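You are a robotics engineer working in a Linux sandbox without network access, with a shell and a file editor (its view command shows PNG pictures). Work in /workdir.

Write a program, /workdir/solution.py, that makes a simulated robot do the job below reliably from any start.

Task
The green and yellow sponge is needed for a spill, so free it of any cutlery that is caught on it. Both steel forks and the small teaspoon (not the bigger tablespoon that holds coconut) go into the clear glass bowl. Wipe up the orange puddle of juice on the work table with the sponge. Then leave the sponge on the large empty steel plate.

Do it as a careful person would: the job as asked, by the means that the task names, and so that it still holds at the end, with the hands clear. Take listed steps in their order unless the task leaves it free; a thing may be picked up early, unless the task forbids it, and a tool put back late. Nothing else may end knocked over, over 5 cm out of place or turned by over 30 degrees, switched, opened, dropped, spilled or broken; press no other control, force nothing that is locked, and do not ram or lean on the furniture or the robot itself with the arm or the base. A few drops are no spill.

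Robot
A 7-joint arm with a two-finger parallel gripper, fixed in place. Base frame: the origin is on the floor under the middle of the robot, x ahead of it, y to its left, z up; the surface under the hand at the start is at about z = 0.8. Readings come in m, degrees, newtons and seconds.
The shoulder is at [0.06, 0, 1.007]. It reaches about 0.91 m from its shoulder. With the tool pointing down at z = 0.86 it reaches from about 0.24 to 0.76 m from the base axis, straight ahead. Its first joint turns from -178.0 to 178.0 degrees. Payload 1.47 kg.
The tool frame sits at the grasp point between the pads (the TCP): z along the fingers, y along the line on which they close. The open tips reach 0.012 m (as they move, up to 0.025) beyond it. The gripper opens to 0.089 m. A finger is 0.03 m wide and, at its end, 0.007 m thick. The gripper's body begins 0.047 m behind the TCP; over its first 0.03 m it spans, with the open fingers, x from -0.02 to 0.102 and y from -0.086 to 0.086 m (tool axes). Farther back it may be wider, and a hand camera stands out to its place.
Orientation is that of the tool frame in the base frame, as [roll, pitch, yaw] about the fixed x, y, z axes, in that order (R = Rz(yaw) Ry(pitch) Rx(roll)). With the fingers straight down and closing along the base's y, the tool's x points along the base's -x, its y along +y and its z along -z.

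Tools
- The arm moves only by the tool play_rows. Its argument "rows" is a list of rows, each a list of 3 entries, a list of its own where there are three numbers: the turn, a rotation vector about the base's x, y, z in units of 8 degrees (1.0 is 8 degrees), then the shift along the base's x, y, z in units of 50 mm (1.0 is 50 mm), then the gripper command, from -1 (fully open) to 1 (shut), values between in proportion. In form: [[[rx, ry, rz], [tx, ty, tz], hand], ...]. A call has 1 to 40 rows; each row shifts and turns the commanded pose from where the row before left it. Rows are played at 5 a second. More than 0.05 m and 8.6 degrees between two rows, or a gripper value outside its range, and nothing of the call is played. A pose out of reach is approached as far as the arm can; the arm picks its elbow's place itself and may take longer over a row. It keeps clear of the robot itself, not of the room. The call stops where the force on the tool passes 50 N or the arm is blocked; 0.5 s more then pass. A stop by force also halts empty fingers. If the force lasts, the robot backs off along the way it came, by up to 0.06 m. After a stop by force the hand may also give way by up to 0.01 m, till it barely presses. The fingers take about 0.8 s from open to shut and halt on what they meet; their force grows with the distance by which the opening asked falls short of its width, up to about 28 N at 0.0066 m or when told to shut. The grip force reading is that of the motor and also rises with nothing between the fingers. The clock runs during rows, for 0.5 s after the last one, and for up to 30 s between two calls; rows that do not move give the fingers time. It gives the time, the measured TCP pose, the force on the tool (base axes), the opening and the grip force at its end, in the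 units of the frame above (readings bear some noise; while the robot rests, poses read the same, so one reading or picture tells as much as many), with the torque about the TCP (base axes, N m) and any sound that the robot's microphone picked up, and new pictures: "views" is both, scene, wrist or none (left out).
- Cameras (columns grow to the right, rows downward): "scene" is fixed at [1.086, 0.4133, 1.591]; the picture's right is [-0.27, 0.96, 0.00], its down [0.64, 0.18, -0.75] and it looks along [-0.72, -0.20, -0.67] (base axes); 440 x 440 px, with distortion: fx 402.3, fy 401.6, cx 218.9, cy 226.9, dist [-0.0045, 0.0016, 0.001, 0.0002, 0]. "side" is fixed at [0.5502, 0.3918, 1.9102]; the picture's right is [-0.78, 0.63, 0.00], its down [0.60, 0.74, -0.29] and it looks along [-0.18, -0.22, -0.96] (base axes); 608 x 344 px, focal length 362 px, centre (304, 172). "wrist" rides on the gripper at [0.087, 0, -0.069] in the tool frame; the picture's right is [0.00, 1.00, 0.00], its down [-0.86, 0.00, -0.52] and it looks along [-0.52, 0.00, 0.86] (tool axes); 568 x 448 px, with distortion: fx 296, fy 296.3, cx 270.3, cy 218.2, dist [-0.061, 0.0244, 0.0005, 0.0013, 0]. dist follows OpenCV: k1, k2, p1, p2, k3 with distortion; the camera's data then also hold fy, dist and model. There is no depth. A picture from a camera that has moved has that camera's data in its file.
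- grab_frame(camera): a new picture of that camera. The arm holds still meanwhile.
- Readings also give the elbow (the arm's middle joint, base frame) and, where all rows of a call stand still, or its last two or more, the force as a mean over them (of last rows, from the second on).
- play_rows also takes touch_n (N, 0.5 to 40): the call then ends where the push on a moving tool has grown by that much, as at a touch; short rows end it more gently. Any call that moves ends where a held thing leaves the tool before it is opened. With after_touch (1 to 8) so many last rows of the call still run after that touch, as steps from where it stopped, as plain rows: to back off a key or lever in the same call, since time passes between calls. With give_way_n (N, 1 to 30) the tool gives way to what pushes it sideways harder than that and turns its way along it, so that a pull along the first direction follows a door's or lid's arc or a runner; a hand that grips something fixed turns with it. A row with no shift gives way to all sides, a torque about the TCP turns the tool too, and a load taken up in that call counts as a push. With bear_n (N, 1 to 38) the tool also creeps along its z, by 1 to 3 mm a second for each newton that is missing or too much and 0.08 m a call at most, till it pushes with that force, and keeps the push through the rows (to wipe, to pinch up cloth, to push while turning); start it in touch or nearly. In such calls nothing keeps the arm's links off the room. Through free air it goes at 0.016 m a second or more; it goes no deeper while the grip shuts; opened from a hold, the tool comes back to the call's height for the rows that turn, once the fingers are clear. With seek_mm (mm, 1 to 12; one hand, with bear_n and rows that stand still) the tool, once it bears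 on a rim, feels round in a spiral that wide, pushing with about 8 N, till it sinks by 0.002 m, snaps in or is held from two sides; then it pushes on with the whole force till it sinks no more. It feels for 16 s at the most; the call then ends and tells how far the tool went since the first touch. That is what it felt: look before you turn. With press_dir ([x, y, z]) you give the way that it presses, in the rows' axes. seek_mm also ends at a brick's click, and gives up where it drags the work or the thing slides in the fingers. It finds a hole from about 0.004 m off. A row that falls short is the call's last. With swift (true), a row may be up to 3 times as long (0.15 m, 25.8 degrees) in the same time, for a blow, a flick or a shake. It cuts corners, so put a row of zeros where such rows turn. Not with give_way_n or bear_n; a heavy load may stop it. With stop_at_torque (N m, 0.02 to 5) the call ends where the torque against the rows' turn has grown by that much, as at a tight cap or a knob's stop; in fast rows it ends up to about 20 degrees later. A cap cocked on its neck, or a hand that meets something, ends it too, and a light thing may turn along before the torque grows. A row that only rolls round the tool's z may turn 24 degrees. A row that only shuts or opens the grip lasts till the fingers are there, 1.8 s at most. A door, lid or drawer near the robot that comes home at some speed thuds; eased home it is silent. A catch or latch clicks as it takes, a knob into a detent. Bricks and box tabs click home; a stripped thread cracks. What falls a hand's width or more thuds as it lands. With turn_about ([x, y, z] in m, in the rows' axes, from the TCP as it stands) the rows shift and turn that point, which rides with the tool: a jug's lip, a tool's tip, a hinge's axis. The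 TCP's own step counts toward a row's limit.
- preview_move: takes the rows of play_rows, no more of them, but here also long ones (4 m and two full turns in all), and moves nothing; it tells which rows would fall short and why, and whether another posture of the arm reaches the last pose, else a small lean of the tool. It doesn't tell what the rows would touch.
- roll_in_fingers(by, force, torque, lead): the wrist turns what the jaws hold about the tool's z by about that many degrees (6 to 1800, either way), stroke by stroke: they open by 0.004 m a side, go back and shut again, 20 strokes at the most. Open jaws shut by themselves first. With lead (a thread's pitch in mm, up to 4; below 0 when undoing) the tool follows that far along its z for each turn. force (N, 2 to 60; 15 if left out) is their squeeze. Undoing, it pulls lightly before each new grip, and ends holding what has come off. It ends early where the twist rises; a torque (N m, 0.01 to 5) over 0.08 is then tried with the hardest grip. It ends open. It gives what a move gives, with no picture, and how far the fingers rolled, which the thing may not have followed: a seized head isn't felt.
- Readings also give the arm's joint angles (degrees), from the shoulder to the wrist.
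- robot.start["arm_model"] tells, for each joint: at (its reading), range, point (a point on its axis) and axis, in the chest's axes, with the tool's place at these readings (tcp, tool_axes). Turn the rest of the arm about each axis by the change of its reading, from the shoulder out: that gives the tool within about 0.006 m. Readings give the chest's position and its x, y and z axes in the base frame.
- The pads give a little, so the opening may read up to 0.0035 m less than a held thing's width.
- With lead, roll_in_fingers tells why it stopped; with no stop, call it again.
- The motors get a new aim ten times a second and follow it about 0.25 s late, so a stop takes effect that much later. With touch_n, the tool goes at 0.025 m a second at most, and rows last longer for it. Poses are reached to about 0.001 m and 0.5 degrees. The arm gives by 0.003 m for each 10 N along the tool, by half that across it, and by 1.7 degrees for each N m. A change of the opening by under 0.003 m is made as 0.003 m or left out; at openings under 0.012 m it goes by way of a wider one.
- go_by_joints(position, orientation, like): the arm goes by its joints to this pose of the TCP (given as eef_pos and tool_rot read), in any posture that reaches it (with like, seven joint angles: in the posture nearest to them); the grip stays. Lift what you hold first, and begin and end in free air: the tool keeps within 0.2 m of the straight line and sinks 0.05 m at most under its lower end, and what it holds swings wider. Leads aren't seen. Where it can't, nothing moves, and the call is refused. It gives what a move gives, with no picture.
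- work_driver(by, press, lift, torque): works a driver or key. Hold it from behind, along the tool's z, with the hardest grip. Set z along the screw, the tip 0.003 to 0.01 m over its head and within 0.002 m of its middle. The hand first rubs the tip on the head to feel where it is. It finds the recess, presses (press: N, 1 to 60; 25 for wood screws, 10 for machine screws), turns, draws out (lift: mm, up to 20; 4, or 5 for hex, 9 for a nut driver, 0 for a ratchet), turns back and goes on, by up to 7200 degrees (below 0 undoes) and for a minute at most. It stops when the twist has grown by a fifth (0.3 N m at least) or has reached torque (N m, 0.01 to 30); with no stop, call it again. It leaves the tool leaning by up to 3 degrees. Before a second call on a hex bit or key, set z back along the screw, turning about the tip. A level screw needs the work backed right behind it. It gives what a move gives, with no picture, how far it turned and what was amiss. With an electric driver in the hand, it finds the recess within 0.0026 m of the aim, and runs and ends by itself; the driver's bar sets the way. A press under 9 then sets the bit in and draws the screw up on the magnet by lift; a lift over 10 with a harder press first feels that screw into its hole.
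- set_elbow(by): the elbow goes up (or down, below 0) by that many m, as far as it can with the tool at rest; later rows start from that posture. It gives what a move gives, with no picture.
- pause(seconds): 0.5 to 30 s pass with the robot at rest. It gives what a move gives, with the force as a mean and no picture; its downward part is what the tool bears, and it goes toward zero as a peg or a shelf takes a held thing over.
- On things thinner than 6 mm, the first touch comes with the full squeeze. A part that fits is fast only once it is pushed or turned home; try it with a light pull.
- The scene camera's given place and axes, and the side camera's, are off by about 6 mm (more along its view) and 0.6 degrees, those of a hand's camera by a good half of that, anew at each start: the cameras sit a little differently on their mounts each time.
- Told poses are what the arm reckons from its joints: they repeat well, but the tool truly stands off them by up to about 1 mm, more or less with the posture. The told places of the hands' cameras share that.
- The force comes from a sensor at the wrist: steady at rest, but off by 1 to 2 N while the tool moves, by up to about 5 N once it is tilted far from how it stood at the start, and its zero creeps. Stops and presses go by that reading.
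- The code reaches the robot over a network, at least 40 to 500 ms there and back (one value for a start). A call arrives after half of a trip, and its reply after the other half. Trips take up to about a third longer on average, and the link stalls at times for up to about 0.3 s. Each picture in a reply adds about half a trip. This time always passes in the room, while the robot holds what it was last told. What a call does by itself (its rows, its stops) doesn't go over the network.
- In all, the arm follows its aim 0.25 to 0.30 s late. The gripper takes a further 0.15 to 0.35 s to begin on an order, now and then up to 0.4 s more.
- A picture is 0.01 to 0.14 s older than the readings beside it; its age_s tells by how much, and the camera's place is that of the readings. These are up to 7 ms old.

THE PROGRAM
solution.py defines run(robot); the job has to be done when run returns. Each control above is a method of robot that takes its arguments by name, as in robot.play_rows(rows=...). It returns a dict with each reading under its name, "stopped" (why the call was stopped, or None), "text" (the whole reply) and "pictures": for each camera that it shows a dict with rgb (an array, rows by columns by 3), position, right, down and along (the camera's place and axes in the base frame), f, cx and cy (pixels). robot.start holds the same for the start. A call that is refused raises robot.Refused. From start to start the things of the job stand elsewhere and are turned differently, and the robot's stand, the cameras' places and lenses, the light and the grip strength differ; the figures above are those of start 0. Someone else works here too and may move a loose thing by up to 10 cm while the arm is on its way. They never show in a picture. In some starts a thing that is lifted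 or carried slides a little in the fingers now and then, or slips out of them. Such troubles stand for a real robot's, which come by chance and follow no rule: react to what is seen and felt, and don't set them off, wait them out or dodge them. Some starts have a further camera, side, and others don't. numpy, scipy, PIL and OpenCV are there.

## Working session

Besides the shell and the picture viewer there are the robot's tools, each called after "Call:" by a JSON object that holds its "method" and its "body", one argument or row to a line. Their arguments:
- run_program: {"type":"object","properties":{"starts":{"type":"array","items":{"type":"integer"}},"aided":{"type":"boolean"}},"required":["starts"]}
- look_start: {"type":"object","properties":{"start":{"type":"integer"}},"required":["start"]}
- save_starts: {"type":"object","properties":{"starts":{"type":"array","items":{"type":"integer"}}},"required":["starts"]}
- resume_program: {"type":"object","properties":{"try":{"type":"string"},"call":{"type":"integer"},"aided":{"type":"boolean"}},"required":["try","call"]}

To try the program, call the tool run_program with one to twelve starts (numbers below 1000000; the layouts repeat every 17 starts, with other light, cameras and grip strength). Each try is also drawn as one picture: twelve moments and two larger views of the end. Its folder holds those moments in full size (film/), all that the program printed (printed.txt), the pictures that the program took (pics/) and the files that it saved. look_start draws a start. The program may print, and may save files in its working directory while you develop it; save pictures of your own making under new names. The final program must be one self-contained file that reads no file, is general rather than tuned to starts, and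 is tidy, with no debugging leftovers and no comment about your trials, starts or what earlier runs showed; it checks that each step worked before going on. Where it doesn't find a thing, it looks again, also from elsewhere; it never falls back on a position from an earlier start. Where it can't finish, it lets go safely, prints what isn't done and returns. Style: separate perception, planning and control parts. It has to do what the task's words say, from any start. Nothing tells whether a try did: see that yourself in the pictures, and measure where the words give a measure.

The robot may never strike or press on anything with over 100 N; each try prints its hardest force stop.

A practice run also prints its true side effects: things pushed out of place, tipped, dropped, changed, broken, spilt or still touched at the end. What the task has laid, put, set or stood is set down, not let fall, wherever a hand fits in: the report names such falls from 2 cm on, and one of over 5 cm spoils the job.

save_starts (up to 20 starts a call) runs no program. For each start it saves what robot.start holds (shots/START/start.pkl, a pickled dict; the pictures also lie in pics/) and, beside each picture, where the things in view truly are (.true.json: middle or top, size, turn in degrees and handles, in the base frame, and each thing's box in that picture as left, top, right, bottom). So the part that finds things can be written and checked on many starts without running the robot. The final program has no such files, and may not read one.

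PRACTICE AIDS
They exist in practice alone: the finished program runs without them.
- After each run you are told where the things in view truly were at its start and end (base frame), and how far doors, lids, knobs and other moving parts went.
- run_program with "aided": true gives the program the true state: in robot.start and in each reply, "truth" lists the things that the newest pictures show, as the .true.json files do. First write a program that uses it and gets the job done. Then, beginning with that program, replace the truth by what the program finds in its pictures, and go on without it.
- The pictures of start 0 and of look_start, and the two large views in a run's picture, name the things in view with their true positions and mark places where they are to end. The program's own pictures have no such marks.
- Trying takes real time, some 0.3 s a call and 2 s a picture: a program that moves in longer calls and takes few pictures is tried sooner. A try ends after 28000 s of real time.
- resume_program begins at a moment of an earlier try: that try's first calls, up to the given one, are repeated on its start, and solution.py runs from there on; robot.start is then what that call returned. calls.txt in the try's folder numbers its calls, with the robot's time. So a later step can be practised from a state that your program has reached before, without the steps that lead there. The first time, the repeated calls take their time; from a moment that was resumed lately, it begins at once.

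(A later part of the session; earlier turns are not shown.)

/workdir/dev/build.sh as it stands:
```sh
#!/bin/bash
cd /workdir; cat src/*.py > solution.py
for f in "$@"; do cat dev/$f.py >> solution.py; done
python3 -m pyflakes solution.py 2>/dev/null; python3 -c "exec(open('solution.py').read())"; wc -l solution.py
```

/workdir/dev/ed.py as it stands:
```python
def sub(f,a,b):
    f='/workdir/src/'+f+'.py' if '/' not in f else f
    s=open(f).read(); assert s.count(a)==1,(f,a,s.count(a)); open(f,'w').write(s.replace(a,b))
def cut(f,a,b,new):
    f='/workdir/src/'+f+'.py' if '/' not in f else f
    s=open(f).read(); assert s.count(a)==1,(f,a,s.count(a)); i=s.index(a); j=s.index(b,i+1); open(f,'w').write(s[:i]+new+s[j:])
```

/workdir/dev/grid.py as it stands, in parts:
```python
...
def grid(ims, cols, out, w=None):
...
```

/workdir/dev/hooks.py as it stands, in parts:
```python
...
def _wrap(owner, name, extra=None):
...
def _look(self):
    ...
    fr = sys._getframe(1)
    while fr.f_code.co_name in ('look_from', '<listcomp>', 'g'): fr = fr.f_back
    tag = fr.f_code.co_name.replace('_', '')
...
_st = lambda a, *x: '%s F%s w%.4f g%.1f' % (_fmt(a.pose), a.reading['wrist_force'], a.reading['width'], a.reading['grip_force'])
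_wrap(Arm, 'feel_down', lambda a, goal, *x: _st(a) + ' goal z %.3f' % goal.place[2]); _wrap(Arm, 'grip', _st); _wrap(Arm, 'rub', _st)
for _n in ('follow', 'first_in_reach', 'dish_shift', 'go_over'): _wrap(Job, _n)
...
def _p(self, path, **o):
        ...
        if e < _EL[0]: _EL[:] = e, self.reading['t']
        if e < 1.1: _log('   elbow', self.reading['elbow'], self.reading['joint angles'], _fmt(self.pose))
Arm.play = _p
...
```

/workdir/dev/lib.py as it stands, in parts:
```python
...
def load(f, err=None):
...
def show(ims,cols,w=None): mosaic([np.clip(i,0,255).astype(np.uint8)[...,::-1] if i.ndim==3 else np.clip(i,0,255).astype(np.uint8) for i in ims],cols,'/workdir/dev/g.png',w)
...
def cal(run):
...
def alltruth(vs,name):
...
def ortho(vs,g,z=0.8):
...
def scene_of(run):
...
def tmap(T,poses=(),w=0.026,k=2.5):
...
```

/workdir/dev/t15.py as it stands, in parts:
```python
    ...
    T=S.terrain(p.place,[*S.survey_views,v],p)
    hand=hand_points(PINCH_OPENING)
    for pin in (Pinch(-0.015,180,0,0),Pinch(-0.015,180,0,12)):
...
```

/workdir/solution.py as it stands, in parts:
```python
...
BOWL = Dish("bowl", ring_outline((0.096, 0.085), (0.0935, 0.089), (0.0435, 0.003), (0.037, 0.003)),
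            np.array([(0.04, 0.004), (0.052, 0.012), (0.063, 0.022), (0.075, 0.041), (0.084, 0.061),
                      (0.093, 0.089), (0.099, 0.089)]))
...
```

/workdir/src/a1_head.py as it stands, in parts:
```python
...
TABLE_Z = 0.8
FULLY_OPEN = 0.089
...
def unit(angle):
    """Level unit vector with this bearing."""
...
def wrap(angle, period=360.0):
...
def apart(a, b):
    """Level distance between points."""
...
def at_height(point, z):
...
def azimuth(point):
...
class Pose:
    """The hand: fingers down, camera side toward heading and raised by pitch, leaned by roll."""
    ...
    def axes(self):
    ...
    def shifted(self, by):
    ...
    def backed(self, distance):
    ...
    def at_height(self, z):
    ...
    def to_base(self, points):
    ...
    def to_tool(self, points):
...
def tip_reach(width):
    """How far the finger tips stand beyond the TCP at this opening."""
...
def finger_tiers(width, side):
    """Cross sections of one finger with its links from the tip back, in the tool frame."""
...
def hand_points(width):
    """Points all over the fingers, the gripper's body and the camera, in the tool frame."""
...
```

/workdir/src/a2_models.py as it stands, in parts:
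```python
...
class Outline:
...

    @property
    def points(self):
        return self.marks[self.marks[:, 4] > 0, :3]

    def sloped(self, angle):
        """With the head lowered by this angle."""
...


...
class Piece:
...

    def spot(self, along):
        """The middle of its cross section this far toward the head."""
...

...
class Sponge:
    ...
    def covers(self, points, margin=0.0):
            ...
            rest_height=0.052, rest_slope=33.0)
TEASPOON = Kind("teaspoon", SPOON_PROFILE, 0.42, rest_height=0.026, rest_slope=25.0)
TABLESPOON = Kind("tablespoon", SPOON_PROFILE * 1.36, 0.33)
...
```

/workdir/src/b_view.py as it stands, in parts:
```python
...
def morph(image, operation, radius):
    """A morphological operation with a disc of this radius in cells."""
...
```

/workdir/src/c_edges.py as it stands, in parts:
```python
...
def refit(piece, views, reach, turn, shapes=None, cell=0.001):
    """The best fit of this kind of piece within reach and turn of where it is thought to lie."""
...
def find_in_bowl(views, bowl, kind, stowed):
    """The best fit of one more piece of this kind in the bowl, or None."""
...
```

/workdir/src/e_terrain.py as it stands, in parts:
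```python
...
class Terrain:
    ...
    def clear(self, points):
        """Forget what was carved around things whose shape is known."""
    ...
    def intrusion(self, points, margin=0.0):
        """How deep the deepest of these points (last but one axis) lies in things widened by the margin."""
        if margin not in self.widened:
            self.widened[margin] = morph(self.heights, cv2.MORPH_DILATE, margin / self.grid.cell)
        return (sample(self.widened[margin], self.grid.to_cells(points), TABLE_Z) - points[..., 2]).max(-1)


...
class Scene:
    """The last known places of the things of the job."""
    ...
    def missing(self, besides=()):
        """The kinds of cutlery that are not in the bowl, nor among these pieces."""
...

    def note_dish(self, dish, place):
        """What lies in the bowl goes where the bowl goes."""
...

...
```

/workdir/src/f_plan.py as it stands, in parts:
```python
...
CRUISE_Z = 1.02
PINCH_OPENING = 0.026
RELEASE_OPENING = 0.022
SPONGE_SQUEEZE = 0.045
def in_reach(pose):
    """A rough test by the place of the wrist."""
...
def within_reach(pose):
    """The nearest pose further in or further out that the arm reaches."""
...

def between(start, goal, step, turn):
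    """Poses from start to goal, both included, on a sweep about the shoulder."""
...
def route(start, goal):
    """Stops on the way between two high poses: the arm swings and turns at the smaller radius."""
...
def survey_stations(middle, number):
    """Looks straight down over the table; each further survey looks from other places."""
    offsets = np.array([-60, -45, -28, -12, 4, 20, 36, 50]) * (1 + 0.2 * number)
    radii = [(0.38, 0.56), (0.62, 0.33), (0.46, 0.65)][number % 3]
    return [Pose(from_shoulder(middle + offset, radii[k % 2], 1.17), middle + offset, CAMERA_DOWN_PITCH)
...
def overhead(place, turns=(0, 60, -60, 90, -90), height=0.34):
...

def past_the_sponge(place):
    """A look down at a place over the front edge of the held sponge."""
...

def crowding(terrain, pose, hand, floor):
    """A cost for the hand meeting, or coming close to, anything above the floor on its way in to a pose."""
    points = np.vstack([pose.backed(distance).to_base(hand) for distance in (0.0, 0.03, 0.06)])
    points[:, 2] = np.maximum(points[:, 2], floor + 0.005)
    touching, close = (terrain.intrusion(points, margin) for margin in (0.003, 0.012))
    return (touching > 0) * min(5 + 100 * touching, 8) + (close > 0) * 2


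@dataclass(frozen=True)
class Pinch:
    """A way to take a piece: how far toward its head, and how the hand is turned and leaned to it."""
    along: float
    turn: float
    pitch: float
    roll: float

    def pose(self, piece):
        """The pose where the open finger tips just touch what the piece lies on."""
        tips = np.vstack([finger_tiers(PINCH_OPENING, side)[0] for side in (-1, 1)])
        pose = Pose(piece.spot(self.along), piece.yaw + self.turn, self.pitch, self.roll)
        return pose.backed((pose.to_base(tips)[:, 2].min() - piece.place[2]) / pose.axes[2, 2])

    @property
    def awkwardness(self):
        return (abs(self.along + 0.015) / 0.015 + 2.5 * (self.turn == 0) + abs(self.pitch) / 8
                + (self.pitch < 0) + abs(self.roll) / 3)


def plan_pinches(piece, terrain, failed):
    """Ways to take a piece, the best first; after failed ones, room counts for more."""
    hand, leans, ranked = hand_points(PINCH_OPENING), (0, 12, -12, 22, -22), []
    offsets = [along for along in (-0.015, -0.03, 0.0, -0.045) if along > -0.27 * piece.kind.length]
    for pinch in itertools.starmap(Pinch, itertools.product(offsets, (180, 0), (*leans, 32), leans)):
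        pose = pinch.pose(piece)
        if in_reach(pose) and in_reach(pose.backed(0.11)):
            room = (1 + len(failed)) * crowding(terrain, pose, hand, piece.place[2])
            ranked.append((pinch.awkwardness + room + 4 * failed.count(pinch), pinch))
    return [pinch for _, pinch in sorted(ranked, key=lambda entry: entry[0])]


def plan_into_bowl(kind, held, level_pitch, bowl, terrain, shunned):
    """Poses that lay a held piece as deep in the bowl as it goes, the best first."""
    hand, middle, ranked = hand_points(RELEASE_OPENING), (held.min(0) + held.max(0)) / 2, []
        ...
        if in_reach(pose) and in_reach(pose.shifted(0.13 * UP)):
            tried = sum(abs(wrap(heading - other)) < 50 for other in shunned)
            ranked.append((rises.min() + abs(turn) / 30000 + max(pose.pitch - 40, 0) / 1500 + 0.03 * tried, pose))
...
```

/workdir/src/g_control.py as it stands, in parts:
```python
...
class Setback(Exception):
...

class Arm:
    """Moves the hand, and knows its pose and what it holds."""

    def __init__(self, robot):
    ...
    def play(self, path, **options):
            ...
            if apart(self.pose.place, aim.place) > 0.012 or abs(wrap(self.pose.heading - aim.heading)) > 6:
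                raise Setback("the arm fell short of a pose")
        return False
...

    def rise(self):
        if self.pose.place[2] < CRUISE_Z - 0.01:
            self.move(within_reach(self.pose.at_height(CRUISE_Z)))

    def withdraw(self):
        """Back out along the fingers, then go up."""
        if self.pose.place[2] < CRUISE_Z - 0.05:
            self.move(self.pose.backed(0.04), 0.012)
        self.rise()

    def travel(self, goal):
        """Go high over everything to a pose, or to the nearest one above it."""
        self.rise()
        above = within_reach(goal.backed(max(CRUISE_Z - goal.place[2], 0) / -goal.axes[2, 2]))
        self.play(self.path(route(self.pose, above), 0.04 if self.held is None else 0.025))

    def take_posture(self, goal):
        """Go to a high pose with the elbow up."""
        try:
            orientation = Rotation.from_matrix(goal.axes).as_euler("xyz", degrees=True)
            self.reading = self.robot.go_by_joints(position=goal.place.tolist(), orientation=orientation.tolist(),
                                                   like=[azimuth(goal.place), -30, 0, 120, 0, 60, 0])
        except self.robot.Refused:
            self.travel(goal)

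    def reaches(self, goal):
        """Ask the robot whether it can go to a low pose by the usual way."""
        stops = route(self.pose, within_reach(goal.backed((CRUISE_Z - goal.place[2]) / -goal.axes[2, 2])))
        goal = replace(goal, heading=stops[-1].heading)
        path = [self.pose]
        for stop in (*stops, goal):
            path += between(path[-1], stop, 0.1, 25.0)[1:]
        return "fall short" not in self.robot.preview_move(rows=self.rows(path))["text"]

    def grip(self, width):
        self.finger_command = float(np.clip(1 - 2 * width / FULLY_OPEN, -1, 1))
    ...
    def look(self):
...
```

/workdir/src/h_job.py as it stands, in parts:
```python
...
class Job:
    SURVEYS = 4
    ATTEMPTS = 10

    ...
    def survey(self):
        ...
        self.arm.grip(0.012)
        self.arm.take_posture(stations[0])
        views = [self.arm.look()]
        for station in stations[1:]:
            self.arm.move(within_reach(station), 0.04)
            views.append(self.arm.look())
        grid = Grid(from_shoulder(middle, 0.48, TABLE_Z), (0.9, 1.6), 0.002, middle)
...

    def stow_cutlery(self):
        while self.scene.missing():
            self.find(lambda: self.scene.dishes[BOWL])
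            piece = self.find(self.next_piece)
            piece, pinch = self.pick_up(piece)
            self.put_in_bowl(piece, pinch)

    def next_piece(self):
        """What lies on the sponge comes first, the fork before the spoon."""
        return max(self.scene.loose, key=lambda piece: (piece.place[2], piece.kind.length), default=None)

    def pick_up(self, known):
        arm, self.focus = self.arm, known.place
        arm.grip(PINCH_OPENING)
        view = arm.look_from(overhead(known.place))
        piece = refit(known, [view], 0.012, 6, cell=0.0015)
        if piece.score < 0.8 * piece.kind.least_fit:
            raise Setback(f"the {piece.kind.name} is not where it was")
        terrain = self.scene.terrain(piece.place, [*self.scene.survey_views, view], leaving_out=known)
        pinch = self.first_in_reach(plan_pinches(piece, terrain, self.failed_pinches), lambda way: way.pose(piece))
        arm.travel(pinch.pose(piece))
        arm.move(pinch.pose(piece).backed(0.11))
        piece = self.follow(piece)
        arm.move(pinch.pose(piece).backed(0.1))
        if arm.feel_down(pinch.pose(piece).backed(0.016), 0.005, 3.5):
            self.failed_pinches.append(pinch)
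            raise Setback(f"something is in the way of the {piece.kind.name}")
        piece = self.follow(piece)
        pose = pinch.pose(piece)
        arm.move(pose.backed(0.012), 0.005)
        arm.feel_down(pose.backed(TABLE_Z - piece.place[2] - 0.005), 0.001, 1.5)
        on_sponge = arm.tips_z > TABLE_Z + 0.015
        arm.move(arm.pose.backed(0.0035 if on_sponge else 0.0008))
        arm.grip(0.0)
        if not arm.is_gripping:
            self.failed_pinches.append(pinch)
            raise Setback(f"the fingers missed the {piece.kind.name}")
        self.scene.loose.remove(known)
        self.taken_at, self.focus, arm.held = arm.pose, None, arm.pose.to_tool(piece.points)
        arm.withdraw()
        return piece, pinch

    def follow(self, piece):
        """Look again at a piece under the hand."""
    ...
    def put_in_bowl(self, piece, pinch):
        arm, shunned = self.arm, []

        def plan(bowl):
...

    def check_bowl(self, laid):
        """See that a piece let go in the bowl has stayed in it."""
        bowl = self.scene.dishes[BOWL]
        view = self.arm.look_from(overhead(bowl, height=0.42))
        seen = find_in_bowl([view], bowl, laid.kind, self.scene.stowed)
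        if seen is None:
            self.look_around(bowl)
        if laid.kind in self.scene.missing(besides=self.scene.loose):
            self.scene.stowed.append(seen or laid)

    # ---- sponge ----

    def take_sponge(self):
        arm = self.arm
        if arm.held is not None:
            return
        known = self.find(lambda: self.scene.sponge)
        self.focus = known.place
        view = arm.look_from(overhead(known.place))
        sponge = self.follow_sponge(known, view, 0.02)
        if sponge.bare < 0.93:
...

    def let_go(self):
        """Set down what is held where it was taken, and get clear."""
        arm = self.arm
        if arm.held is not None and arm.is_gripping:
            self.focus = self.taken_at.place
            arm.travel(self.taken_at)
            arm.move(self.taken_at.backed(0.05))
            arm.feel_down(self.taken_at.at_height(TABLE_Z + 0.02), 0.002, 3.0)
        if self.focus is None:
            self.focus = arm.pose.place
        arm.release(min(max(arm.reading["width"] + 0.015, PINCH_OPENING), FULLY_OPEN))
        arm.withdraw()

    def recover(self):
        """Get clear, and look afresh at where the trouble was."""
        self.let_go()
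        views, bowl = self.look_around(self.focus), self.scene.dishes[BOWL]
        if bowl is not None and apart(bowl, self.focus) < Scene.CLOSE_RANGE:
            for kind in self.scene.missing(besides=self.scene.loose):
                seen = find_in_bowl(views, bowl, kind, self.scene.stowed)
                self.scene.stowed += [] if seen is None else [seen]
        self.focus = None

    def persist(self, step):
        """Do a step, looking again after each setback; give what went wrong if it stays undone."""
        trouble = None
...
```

```bash
cd /workdir && python3 - <<'EOF'
exec(open('/workdir/dev/ed.py').read())
sub('a2_models','SPOON_PROFILE, 0.42,','SPOON_PROFILE, 0.5,')
f='e_terrain'
sub(f,'''        """How deep the deepest of these points (last but one axis) lies in things widened by the margin."""
        if margin not in self.widened:
            self.widened[margin] = morph(self.heights, cv2.MORPH_DILATE, margin / self.grid.cell)
''','''        """How deep the deepest of these points (last but one axis) lies in things widened by the margin."""
        if margin not in self.widened:
            operation = cv2.MORPH_DILATE if margin > 0 else cv2.MORPH_ERODE
            self.widened[margin] = morph(self.heights, operation, abs(margin) / self.grid.cell)
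''')
f='f_plan'
sub(f,'PINCH_OPENING = 0.026\n','LOOK_OPENING = 0.026\nPINCH_OPENING = 0.017\n')
sub(f,'''    offsets = np.array([-60, -45, -28, -12, 4, 20, 36, 50]) * (1 + 0.2 * number)
''','''    offsets = np.array([-60, -45, -28, -12, 4, 20, 36, 50]) + (0, 8, -8)[number % 3]
''')
cut(f,'def crowding','def plan_into_bowl','''def crowding(terrain, pose, hand, floor):
    """A cost for the hand coming close to, or into, anything above the floor on its way in to a pose."""
    points = np.vstack([pose.backed(distance).to_base(hand) for distance in (0.0, 0.03, 0.06)])
    points[:, 2] = np.maximum(points[:, 2], floor + 0.005)
    costs = {0.012: 1.5, 0.003: 4.0, -0.006: 2.5, -0.015: 2.5}
    return sum(cost for margin, cost in costs.items() if terrain.intrusion(points, margin) > 0)


@dataclass(frozen=True)
class Pinch:
    """A way to take a piece: how far toward its head, and how the hand is turned and leaned to it."""
    along: float
    turn: float
    pitch: float
    roll: float

    def pose(self, piece):
        """The pose where the finger tips, about to shut, just touch what the piece lies on."""
        tips = np.vstack([finger_tiers(PINCH_OPENING, side)[0] for side in (-1, 1)])
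        pose = Pose(piece.spot(self.along), piece.yaw + self.turn, self.pitch, self.roll)
        return pose.backed((pose.to_base(tips)[:, 2].min() - piece.place[2]) / pose.axes[2, 2])

    def awkwardness(self, piece):
        """Upright is best, and at the neck, which stands highest and is where the piece balances."""
        shallow = abs(self.roll) * (piece.spot(self.along - 0.015)[2] < piece.place[2] + 0.008)
        return (abs(self.along + 0.003) / 0.01 + 2.5 * (self.turn == 0) + abs(self.pitch) / 8 + (self.pitch < 0)
                + abs(self.roll) / 5 + shallow / 3)


def plan_pinches(piece, terrain, failed):
    """Ways to take a piece, the best first; after failed ones, room counts for more."""
    hand, ranked = hand_points(LOOK_OPENING), []
    offsets = [along for along in (-0.003, -0.016, -0.03, -0.045) if along > -0.25 * piece.kind.length]
    for way in itertools.product(offsets, (180, 0), (0, 12, -12, 22, -22, 32), (0, 9, -9, 17, -17)):
        pinch = Pinch(*way)
        pose = pinch.pose(piece)
        if in_reach(pose) and in_reach(pose.backed(0.11)):
            room = (1 + len(failed)) * crowding(terrain, pose, hand, piece.place[2])
            ranked.append((pinch.awkwardness(piece) + room + 3 * failed.count(pinch), pinch))
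    return [pinch for _, pinch in sorted(ranked, key=lambda entry: entry[0])]


def plan_shove(piece, sponge):
    """The ends of a stroke with shut fingers that moves the sponge off a piece on the table, if it is too close."""
    upright = Pinch(-0.003, 0, 0, 0).pose(piece)
    fingers = upright.to_base(np.vstack([finger_tiers(LOOK_OPENING, side)[2] for side in (-1, 1)]))
    if sponge is None or piece.is_on_sponge or not sponge.covers(fingers, 0.002).any():
        return None
    away = unit(piece.yaw + 90) * np.sign(unit(piece.yaw + 90) @ (sponge.place - piece.place))
    side = sponge.place + ((sponge.points - sponge.place) @ away).min() * away
    heading = azimuth(side) + wrap(piece.yaw - azimuth(side), 180)
    start = Pose(at_height(side - 0.014 * away, TABLE_Z + 0.018 + tip_reach(0.0)), heading)
    return start, start.shifted(0.036 * away)


''')
sub(f,'def plan_into_bowl(kind, held, level_pitch, bowl, terrain, shunned):\n    """Poses that lay a held piece as deep in the bowl as it goes, the best first."""',
 'def plan_into_bowl(kind, held, level_pitch, bowl, terrain, shunned):\n    """Poses that lay a held piece deep in the bowl, if possible not at a shunned heading; the best first."""')
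sub(f,'abs(wrap(heading - other)) < 50','abs(wrap(heading - other)) < 35')
sub('a2_models','''    def spot(self, along):''','''    @property
    def is_on_sponge(self):
        return self.place[2] > TABLE_Z + 0.015

    def spot(self, along):''')
f='g_control'
sub(f,'''

class Arm:''','''

class FellShort(Setback):
    """The arm did not get to a pose in its present posture."""


class Arm:''')
sub(f,'raise Setback("the arm fell short of a pose")','raise FellShort("the arm fell short of a pose")')
cut(f,'    def rise(self):','    def reaches','''    def rise(self):
        if self.pose.place[2] < CRUISE_Z - 0.01:
            self.move(within_reach(self.pose.at_height(CRUISE_Z)))

    def withdraw(self):
        """Back out along the fingers, then go up."""
        if self.pose.place[2] < CRUISE_Z - 0.05:
            self.move(self.pose.backed(0.04), 0.012)
        self.rise()

    def fly(self, stops):
        """Go through high poses; if the arm's posture does not allow that, go to the last in another."""
        try:
            self.play(self.path(stops, 0.04 if self.held is None else 0.025))
        except FellShort:
            if not self.take_posture(stops[-1]):
                raise

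    def travel(self, goal):
        """Go high over everything to a pose, or to the nearest one above it."""
        self.rise()
        self.fly(route(self.pose, aloft(goal)))

    def take_posture(self, goal):
        """Go to a high pose with the elbow up; tell whether the robot could."""
        orientation = Rotation.from_matrix(goal.axes).as_euler("xyz", degrees=True)
        like = [azimuth(goal.place), -30, 0, 120, 0, 60, wrap(azimuth(goal.place) - goal.heading)]
        try:
            self.reading = self.robot.go_by_joints(position=goal.place.tolist(), orientation=orientation.tolist(),
                                                   like=like)
        except self.robot.Refused:
            return False
        return True

''')
sub(f,"route(self.pose, within_reach(goal.backed((CRUISE_Z - goal.place[2]) / -goal.axes[2, 2])))","route(self.pose, aloft(goal))")
sub('f_plan','def between(','''def aloft(pose):
    """The pose backed along the fingers until it is above all things."""
    return within_reach(pose.backed(max(CRUISE_Z - pose.place[2], 0) / -pose.axes[2, 2]))


def between(''')
f='h_job'
sub(f,'ATTEMPTS = 10','ATTEMPTS = 14')
sub(f,'''        self.arm.take_posture(stations[0])
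        views = [self.arm.look()]
        for station in stations[1:]:
            self.arm.move(within_reach(station), 0.04)
''','''        if not self.arm.take_posture(stations[0]):
            self.arm.travel(stations[0])
        views = [self.arm.look()]
        for station in stations[1:]:
            self.arm.fly([station])
''')
cut(f,'    def stow_cutlery','    def follow(self','''    def stow_cutlery(self):
        while self.scene.missing():
            self.find(lambda: self.scene.dishes[BOWL])
            if self.scene.loose:
                self.put_in_bowl(*self.pick_up(self.scene.next_piece()))
            elif not self.count_bowl([self.look_into_bowl()]):
                self.survey()

    def pick_up(self, known):
        """Take a piece by its neck; give it as last seen, and the way it is held."""
        arm, self.focus = self.arm, known.place
        view = arm.look_from(overhead(known.place))
        piece = refit(known, [view], 0.012, 6, cell=0.0015)
        if piece.score < 0.8 * piece.kind.least_fit:
            raise Setback(f"the {piece.kind.name} is not where it was")
        self.make_room(piece)
        terrain = self.scene.terrain(piece.place, [*self.scene.survey_views, view], leaving_out=known)
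        pinch = self.first_in_reach(plan_pinches(piece, terrain, self.failed_pinches), lambda way: way.pose(piece))
        piece = self.straddle(piece, pinch)
        arm.grip(0.0)
        if not arm.is_gripping:
            self.failed_pinches.append(pinch)
            raise Setback(f"the fingers missed the {piece.kind.name}")
        self.scene.loose.remove(known)
        self.taken_at, self.focus, arm.held = arm.pose, None, arm.pose.to_tool(piece.points)
        arm.withdraw()
        return piece, pinch

    def make_room(self, piece):
        """Push the sponge aside if a piece has fallen so close to it that no finger fits between."""
        arm, stroke = self.arm, plan_shove(piece, self.scene.sponge)
        if stroke is not None:
            start, end = stroke
            arm.grip(0.0)
            arm.travel(start)
            arm.move(start.backed(0.04))
            if arm.feel_down(start, 0.003, 2.0):
                arm.move(arm.pose.backed(0.002))
            arm.move(end.at_height(arm.pose.place[2]), 0.004, touch_n=6.0)
            raise Setback("the sponge had to be pushed aside")

    def straddle(self, piece, pinch):
        """Bring the finger tips down on both sides of a piece, just clear of what it lies on; give it as last seen."""
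        arm = self.arm
        arm.grip(LOOK_OPENING)
        arm.travel(pinch.pose(piece))
        arm.move(pinch.pose(piece).backed(0.11))
        piece = self.follow(piece)
        arm.move(pinch.pose(piece).backed(0.1))
        if arm.feel_down(pinch.pose(piece).backed(0.018), 0.005, 3.5):
            self.failed_pinches.append(pinch)
            raise Setback(f"something is in the way of the {piece.kind.name}")
        piece = self.follow(piece)
        pose = pinch.pose(piece)
        arm.move(pose.backed(0.015), 0.005)
        arm.grip(PINCH_OPENING)
        arm.feel_down(pose.backed(TABLE_Z - piece.place[2] - 0.005), 0.001, 1.5)
        arm.move(arm.pose.backed(0.0015 if arm.tips_z > TABLE_Z + 0.015 else 0.0008))
        return piece

''')
sub(f,'''        arm, shunned = self.arm, []
''','''        arm = self.arm
        shunned = [other.yaw + pinch.turn for other in self.scene.stowed]
''')
cut(f,'    def check_bowl','    # ---- sponge','''    def check_bowl(self, laid):
        """See that a piece let go in the bowl has stayed there; if it is hidden, that it lies nowhere around."""
        seen = find_in_bowl([self.look_into_bowl()], self.scene.dishes[BOWL], laid.kind, self.scene.stowed)
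        if seen is None:
            self.look_around(self.scene.dishes[BOWL])
        if laid.kind in self.scene.missing(besides=self.scene.loose):
            self.scene.stowed.append(seen or laid)

    def look_into_bowl(self):
        return self.arm.look_from(overhead(self.scene.dishes[BOWL], height=0.42))

    def count_bowl(self, views):
        """Take note of lost pieces that have fallen into the bowl; tell whether there were any."""
        scene, before = self.scene, len(self.scene.stowed)
        for kind in scene.missing(besides=scene.loose):
            seen = find_in_bowl(views, scene.dishes[BOWL], kind, scene.stowed)
            scene.stowed += [] if seen is None else [seen]
        return len(scene.stowed) > before

''')
cut(f,'    def let_go','    def persist','''    def let_go(self):
        """Set down what is held where it was taken, and get clear."""
        arm = self.arm
        if arm.held is not None and arm.is_gripping:
            self.focus = self.taken_at.place
            arm.travel(self.taken_at)
            arm.move(self.taken_at.backed(0.05))
            arm.feel_down(self.taken_at.at_height(TABLE_Z + 0.02), 0.002, 3.0)
        if self.focus is None:
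            self.focus = arm.pose.place
        if arm.is_gripping:
            arm.release(min(arm.reading["width"] + 0.015, FULLY_OPEN))
        arm.held = None
        arm.withdraw()

    def recover(self):
        """Get clear, and look afresh at where the trouble was."""
        self.let_go()
        self.look_around(self.focus)
        bowl = self.scene.dishes[BOWL]
        if bowl is not None and apart(bowl, self.focus) < Scene.CLOSE_RANGE and self.scene.missing(self.scene.loose):
            self.count_bowl([self.look_into_bowl()])
        self.focus = None

''')
sub('e_terrain','''    def note_dish(self''','''    def next_piece(self):
        """What lies on the sponge comes first, the fork before the spoon."""
        return max(self.loose, key=lambda piece: (piece.is_on_sponge, piece.kind.length, piece.score))

    def note_dish(self''')
sub('h_job','''            elif not self.count_bowl([self.look_into_bowl()]):''','''            elif not self.count_bowl():''')
sub('h_job','''    def count_bowl(self, views):''','''    def count_bowl(self):''')
sub('h_job','''        scene, before = self.scene, len(self.scene.stowed)
''','''        scene, before, view = self.scene, len(self.scene.stowed), self.look_into_bowl()
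''')
sub('h_job','find_in_bowl(views, scene.dishes','find_in_bowl([view], scene.dishes')
sub('h_job','self.count_bowl([self.look_into_bowl()])','self.count_bowl()')
sub('/workdir/dev/hooks.py',"('look_from', '<listcomp>', 'g')","('look_from', '<listcomp>', 'g', 'look_into_bowl')")
sub('/workdir/dev/hooks.py',"if e < 1.1:","if e < 1.03 or abs(self.reading['joint angles'][0]) > 150:")
sub('/workdir/dev/hooks.py',"_wrap(Arm, 'rub', _st)","_wrap(Arm, 'rub', _st); _wrap(Arm, 'take_posture', lambda a, *x: a.reading['joint angles'])")
EOF
cat > dev/f.sh <<'EOF'
#!/bin/bash
# compact log: f.sh run from to
grep -v "^.\{7\}dish_shift\|go_over\|find_sponge\|feel_down False\|grip .*g0\.[0-9]$\|take_posture True" /workdir/runs/$1/log.txt | sed 's/Pose//; s/first_in_reach//; s/\[tablespoon.*//; s/note  \[\[[^]]*\] \[[^]]*\]\]/note/; s/, /,/g; s/0\././g' | cut -c1-170 | awk -v a=${2:-0} -v b=${3:-9999} '$1>=a && $1<=b'
EOF
chmod +x dev/f.sh; sed -i 's/PINCH_OPENING/LOOK_OPENING/' dev/t15.py; dev/build.sh hooks
```

```text
1610 solution.py
```

Call:
{"method": "run_program", "body": {
  "starts": [6,9],
  "aided": true
}}

```text
start 6: the program ran to its end; ended at 395 s after 161 calls; force stops 0; side effects: none; picture: runs/010_start6/film.png
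truly, at the start (base frame, m): fork middle [0.364, 0.333, 0.838], turned -45.0 degrees; glass mixing bowl middle [0.651, 0.071, 0.844], turned -145.0 degrees; teaspoon middle [0.34, 0.303, 0.838], turned -45.0 degrees; fork middle [0.635, 0.289, 0.811], turned -47.0 degrees; sponge middle [0.347, 0.318, 0.816]; draining plate middle [0.404, 0.511, 0.809], turned -138.0 degrees
truly, at the end (base frame, m): fork middle [0.687, 0.053, 0.859], turned 145.0 degrees; glass mixing bowl middle [0.65, 0.071, 0.844], turned -145.0 degrees; teaspoon middle [0.665, 0.083, 0.834], turned -128.0 degrees; fork middle [0.675, 0.105, 0.862], turned -148.0 degrees; sponge middle [0.406, 0.513, 0.82]; draining plate middle [0.404, 0.511, 0.809], turned -138.0 degrees; lid latch middle [0.614, 0.451, 0.904], slid to -0.0 (shut 0.0, open 0.009); pulse button middle [0.43, 0.758, 0.874], slid to -0.0 (shut 0.0, open 0.004); grinder jar lid middle [0.53, 0.672, 0.823], turned -45.0 degrees; grinder jar middle [0.665, 0.399, 0.856], turned -45.0 degrees; jar spindle middle [0.681, 0.383, 0.831], turned to -0.0 degrees (shut 0.0, open 360.0); speed dial middle [0.389, 0.792, 0.868], turned to 0.0 degrees (shut 0.0, open 135.0); drive coupler middle [0.473, 0.856, 0.954], turned to -0.0 degrees (shut 0.0, open 360.0)
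truly, parts that move: lid latch slides from 0 (shut) to 9 (open) mm: 0 at the start, 0 to 0 on the way, -0 at the end; jar spindle turns from 0 (shut) to 360 (open) degrees: -0 at the start, -0 to -0 on the way, -0 at the end; pulse button slides from 0 (shut) to 4 (open) mm: -0 at the start, -0 to -0 on the way, -0 at the end; speed dial turns from 0 (shut) to 135 (open) degrees: 0 at the start, 0 to 0 on the way, 0 at the end; drive coupler turns from 0 (shut) to 360 (open) degrees: -0 at the start, -0 to -0 on the way, -0 at the end; kitchen scale tare button slides from 0 (shut) to 2 (open) mm: -0 at the start, -0 to -0 on the way, -0 at the end
setback t=199 pic22: something is in the way of the fork

start 9: the program ran to its end; ended at 308 s after 146 calls; force stops 0; side effects: none; picture: runs/010_start9/film.png
truly, at the start (base frame, m): fork middle [0.393, 0.027, 0.838], turned -90.0 degrees; glass mixing bowl middle [0.286, -0.41, 0.844], turned 90.0 degrees; teaspoon middle [0.355, 0.024, 0.838], turned -90.0 degrees; fork middle [0.47, -0.157, 0.811], turned 126.0 degrees; sponge middle [0.37, 0.03, 0.816]; draining plate middle [0.53, 0.282, 0.809], turned -85.0 degrees; lid latch middle [0.653, -0.065, 0.904], slid to 0.0 (shut 0.0, open 0.009); grinder jar middle [0.652, -0.138, 0.856], turned -90.0 degrees; jar spindle middle [0.652, -0.161, 0.831], turned to -0.0 degrees (shut 0.0, open 360.0); coconut slice middle [0.624, -0.278, 0.806], turned -101.0 degrees; coconut slice middle [0.629, -0.289, 0.811], turned -102.0 degrees; coconut slice middle [0.64, -0.29, 0.808], turned -101.0 degrees
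truly, at the end (base frame, m): fork middle [0.312, -0.44, 0.858], turned 138.0 degrees; glass mixing bowl middle [0.286, -0.41, 0.844], turned 90.0 degrees; teaspoon middle [0.28, -0.427, 0.834], turned 70.0 degrees; fork middle [0.274, -0.447, 0.862], turned 93.0 degrees; sponge middle [0.532, 0.28, 0.82]; draining plate middle [0.53, 0.282, 0.809], turned -85.0 degrees; pulse button middle [0.74, 0.281, 0.874], slid to -0.0 (shut 0.0, open 0.004); speed dial middle [0.735, 0.335, 0.868], turned to 0.0 degrees (shut 0.0, open 135.0); kitchen scale tare button middle [0.517, 0.505, 0.819], slid to -0.0 (shut 0.0, open 0.002); grinder jar lid middle [0.75, 0.15, 0.823], turned -90.0 degrees; lid latch middle [0.653, -0.065, 0.904], slid to 0.0 (shut 0.0, open 0.009); drive coupler middle [0.84, 0.32, 0.954], turned to -0.0 degrees (shut 0.0, open 360.0); mixer grinder middle [0.838, 0.32, 0.876], turned -90.0 degrees; kitchen scale middle [0.6, 0.565, 0.809], turned -87.0 degrees
truly, parts that move: lid latch slides from 0 (shut) to 9 (open) mm: 0 at the start, 0 to 0 on the way, 0 at the end; jar spindle turns from 0 (shut) to 360 (open) degrees: -0 at the start, -0 to -0 on the way, -0 at the end; pulse button slides from 0 (shut) to 4 (open) mm: -0 at the start, -0 to -0 on the way, -0 at the end; drive coupler turns from 0 (shut) to 360 (open) degrees: -0 at the start, -0 to -0 on the way, -0 at the end; speed dial turns from 0 (shut) to 135 (open) degrees: 0 at the start, 0 to 0 on the way, 0 at the end; kitchen scale tare button slides from 0 (shut) to 2 (open) mm: -0 at the start, -0 to -0 on the way, -0 at the end
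```

```bash
cd /workdir && dev/f.sh 010_start6 60 330 | grep -v "follow"; echo; dev/f.sh 010_start9 60 270 | grep "grip\|find_in\|Pinch"
```

```text
  83.1 grip  ([.362,.336,.858] h136 p-0 r-0) F[.1,.1,.0] w.0085 g27.1
  86.4  ([.675,.058,.871] h-33 p33 r0) 
  94.4    pic 12 dishshift fork[.681,.053,1.002]
 102.9 feel_down True ([.675,.054,.88] h-33 p33 r-0) F[.7,-.1,.6] w.0085 g28.1 goal z .856
 102.9    pic 13 dishshift fork[.682,.049,.86]
 124.8    pic 15 pickup teas[.34,.303,.838] spon[.346,.318,.816]
 124.8  Pinch(along=-.003,turn=180,pitch=0,roll=0) 
 145.2 feel_down True ([.342,.304,.857] h136 p-0 r0) F[.3,.0,1.1] w.0167 g.0 goal z .820
 147.9 grip  ([.342,.304,.858] h136 p-0 r0) F[.3,.2,.1] w.0068 g27.6
 151.2  ([.634,.082,.868] h67 p17 r0) 
 156.6    pic 18 dishshift fork[.683,.049,.858] teas[.637,.09,1.0]
 166.9 feel_down True ([.634,.085,.858] h67 p17 r0) F[.9,-.4,.6] w.0068 g26.9 goal z .853
 166.9    pic 19 dishshift fork[.683,.049,.858] teas[.637,.092,.839]
 175.5    pic 20 checkbowl teas[.646,.094,.835]
 175.5 find_in_bowl teaspoon(.61 [.647,.095,.826] -111 o-1) 
 184.8    pic 21 pickup fork[.635,.289,.811]
 184.8  Pinch(along=-.003,turn=180,pitch=0,roll=0) 
 199.0 feel_down True ([.634,.291,.872] h132 p-0 r-0) F[.4,-.1,.4] w.0258 g.1 goal z .843
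 199.0 SETBACK something is in the way of the fork ([.634,.291,.872] h132 p-0 r-0) F[.4,-.1,.4] w.0258 g.1
 208.7    pic 23 lookaround fork[.635,.289,.811]
 214.5    pic 24 lookaround teas[.646,.094,.835] fork[.635,.289,.811]
 214.5 note [fork(.90 [.635,.29,.8] -47 o0)] 
 231.3    pic 25 pickup fork[.635,.289,.811]
 231.3  Pinch(along=-.003,turn=180,pitch=22,roll=-17) 
 253.0 feel_down True ([.635,.281,.833] h133 p22 r-17) F[.2,.9,.3] w.0167 g.2 goal z .828
 255.7 grip  ([.635,.281,.834] h133 p22 r-17) F[.4,.9,.1] w.0068 g28.1
 259.6  ([.652,.101,.881] h27 p47 r0) 
 264.9    pic 28 dishshift fork[.683,.05,.858] teas[.646,.094,.835] fork[.667,.107,1.001]
 273.4 feel_down True ([.655,.099,.888] h27 p47 r-0) F[1.3,.5,.1] w.0027 g25.1 goal z .866
 273.4    pic 29 dishshift fork[.685,.052,.859] teas[.658,.088,.834] fork[.671,.104,.868]
 281.7    pic 30 checkbowl teas[.665,.083,.834]
 281.7 find_in_bowl None 
 294.5    pic 31 lookaround teas[.665,.083,.834] fork[.675,.105,.862]
 299.6    pic 32 lookaround fork[.687,.053,.859] teas[.665,.083,.834]
 299.6 note [] 
 315.2    pic 33 takesponge spon[.346,.318,.816]
 315.2  [0 .000] 
 324.8    pic 34 takesponge spon[.346,.318,.816]
 328.7    pic 35 takesponge spon[.346,.318,.816]

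  76.0 grip  ([.393,.032,.857] h91 p-0 r-0) F[.1,.3,.1] w.0084 g25.8
 134.3  Pinch(along=-.003,turn=180,pitch=0,roll=0) 
 153.9 grip  ([.356,.022,.858] h93 p-0 r-0) F[.1,.1,.6] w.0068 g25.2
 182.3 find_in_bowl teaspoon(.87 [.269,-.422,.826] 54 o-1) 
 233.1 find_in_bowl fork(.34 [.27,-.448,.852] 92 o-1) 
 257.8 grip  ([.372,.032,.837] h92 p-0 r-1) F[.2,.2,4.3] w.0471 g7.2
```

```bash
cd /workdir && cat > dev/t18.py <<'EOF'
exec(open('dev/lib.py').read())
run=sys.argv[1]; S=scene_of(run); v=load(glob.glob(f'{run}/p{int(sys.argv[2]):03d}_*')[0],cal(run))
p=[p for p in S.loose if not p.is_on_sponge][0]
T=S.terrain(p.place,[*S.survey_views,v],p); hand=hand_points(LOOK_OPENING)
for pitch in (0,12,22,-12):
    print(pitch,[ (r,crowding(T,Pinch(-0.003,180,pitch,r).pose(p),hand,0.8),round(Pinch(-0.003,180,pitch,r).awkwardness(p),1)) for r in (0,-9,-17)])
print(alltruth(S.survey_views,'grinder jar')[0])
im=tmap(T,[Pinch(-0.003,180,0,0).pose(p)],k=4); o=cv2.resize(ortho([v],T.grid,0.912),None,fx=4,fy=4)
show([im,o],2)
EOF
python3 dev/t18.py runs/010_start6 21
```

```text
0 [(0, 10.5, np.float64(0.0)), (-9, 10.5, np.float64(1.8)), (-17, 8.0, np.float64(3.4))]
12 [(0, 10.5, np.float64(1.5)), (-9, 10.5, np.float64(3.3)), (-17, 5.5, np.float64(4.9))]
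22 [(0, 10.5, np.float64(2.8)), (-9, 8.0, np.float64(4.6)), (-17, 5.5, np.float64(6.2))]
-12 [(0, 10.5, np.float64(2.5)), (-9, 10.5, np.float64(4.3)), (-17, 8.0, np.float64(5.9))]
{'name': 'grinder jar', 'centre': [0.665, 0.399, 0.856], 'size': [0.177, 0.131, 0.112], 'yaw': -45.0, 'tilt': 0, 'foot_top_z': [0.8, 0.912], 'handles': [[0.608, 0.456, 0.855]]}
```

View /workdir/dev/g.png

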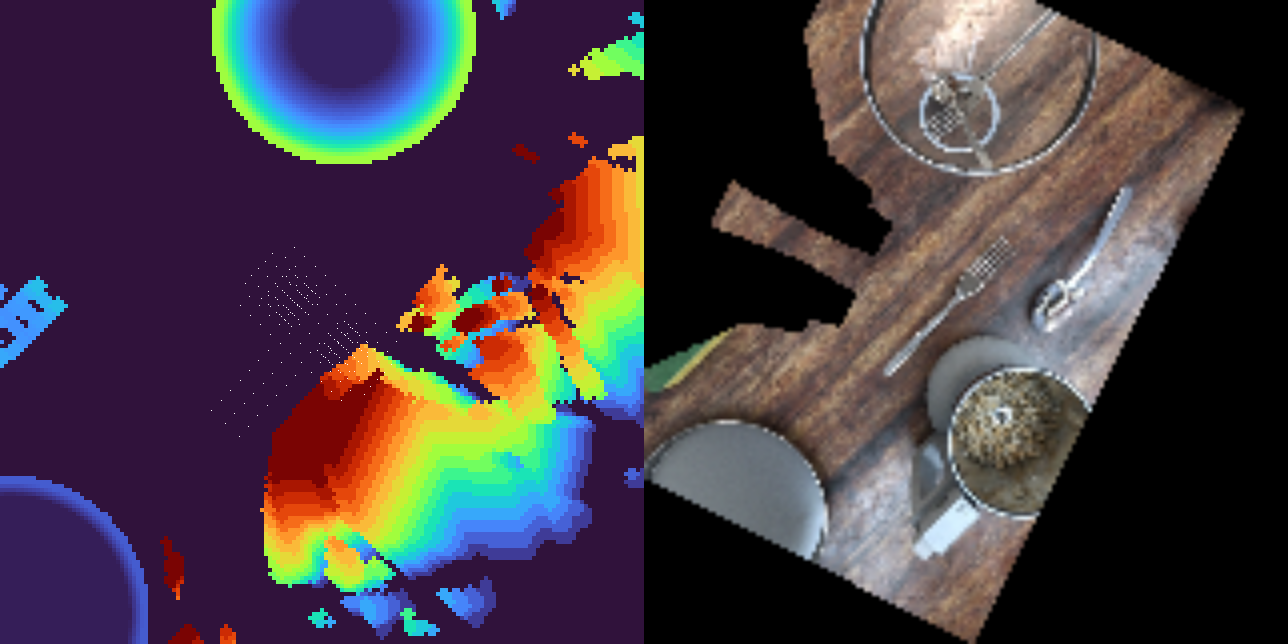

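```bash
cd /workdir && python3 - <<'EOF'
exec(open('/workdir/dev/ed.py').read())
f='f_plan'
sub(f,"costs = {0.012: 1.5, 0.003: 4.0, -0.006: 2.5, -0.015: 2.5}","costs = {0.012: 1.5, 0.003: 4.0, -0.006: 4.0, -0.015: 4.0}")
sub(f,'''def past_the_sponge''','''def flanks(piece):
    """Looks straight down on both sides of a piece, which show how close its tall neighbours stand."""
    ahead = piece.place + 0.05 * unit(azimuth(piece.place))
    return [overhead(ahead + across * unit(piece.yaw + 90), turns=[0]) for across in (-0.06, 0.06)]


def past_the_sponge''')
sub(f,'''

def plan_pinches(''','''

PLAIN_PINCH = Pinch(-0.003, 180, 0, 0)


def is_hemmed_in(piece, terrain):
    return crowding(terrain, PLAIN_PINCH.pose(piece), hand_points(LOOK_OPENING), piece.place[2]) > 2


def plan_pinches(''')
sub(f,'''    upright = Pinch(-0.003, 0, 0, 0).pose(piece)
    fingers = upright.to_base(''','''    fingers = PLAIN_PINCH.pose(piece).to_base(''')
f='h_job'
sub(f,'''        terrain = self.scene.terrain(piece.place, [*self.scene.survey_views, view], leaving_out=known)
        pinch = self''','''        views = [*self.scene.survey_views, view]
        terrain = self.scene.terrain(piece.place, views, leaving_out=known)
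        if is_hemmed_in(piece, terrain):
            views += [arm.look_from(pose) for pose in flanks(piece)]
            terrain = self.scene.terrain(piece.place, views, leaving_out=known)
        pinch = self''')
EOF
dev/build.sh hooks
```

```text
1626 solution.py
```

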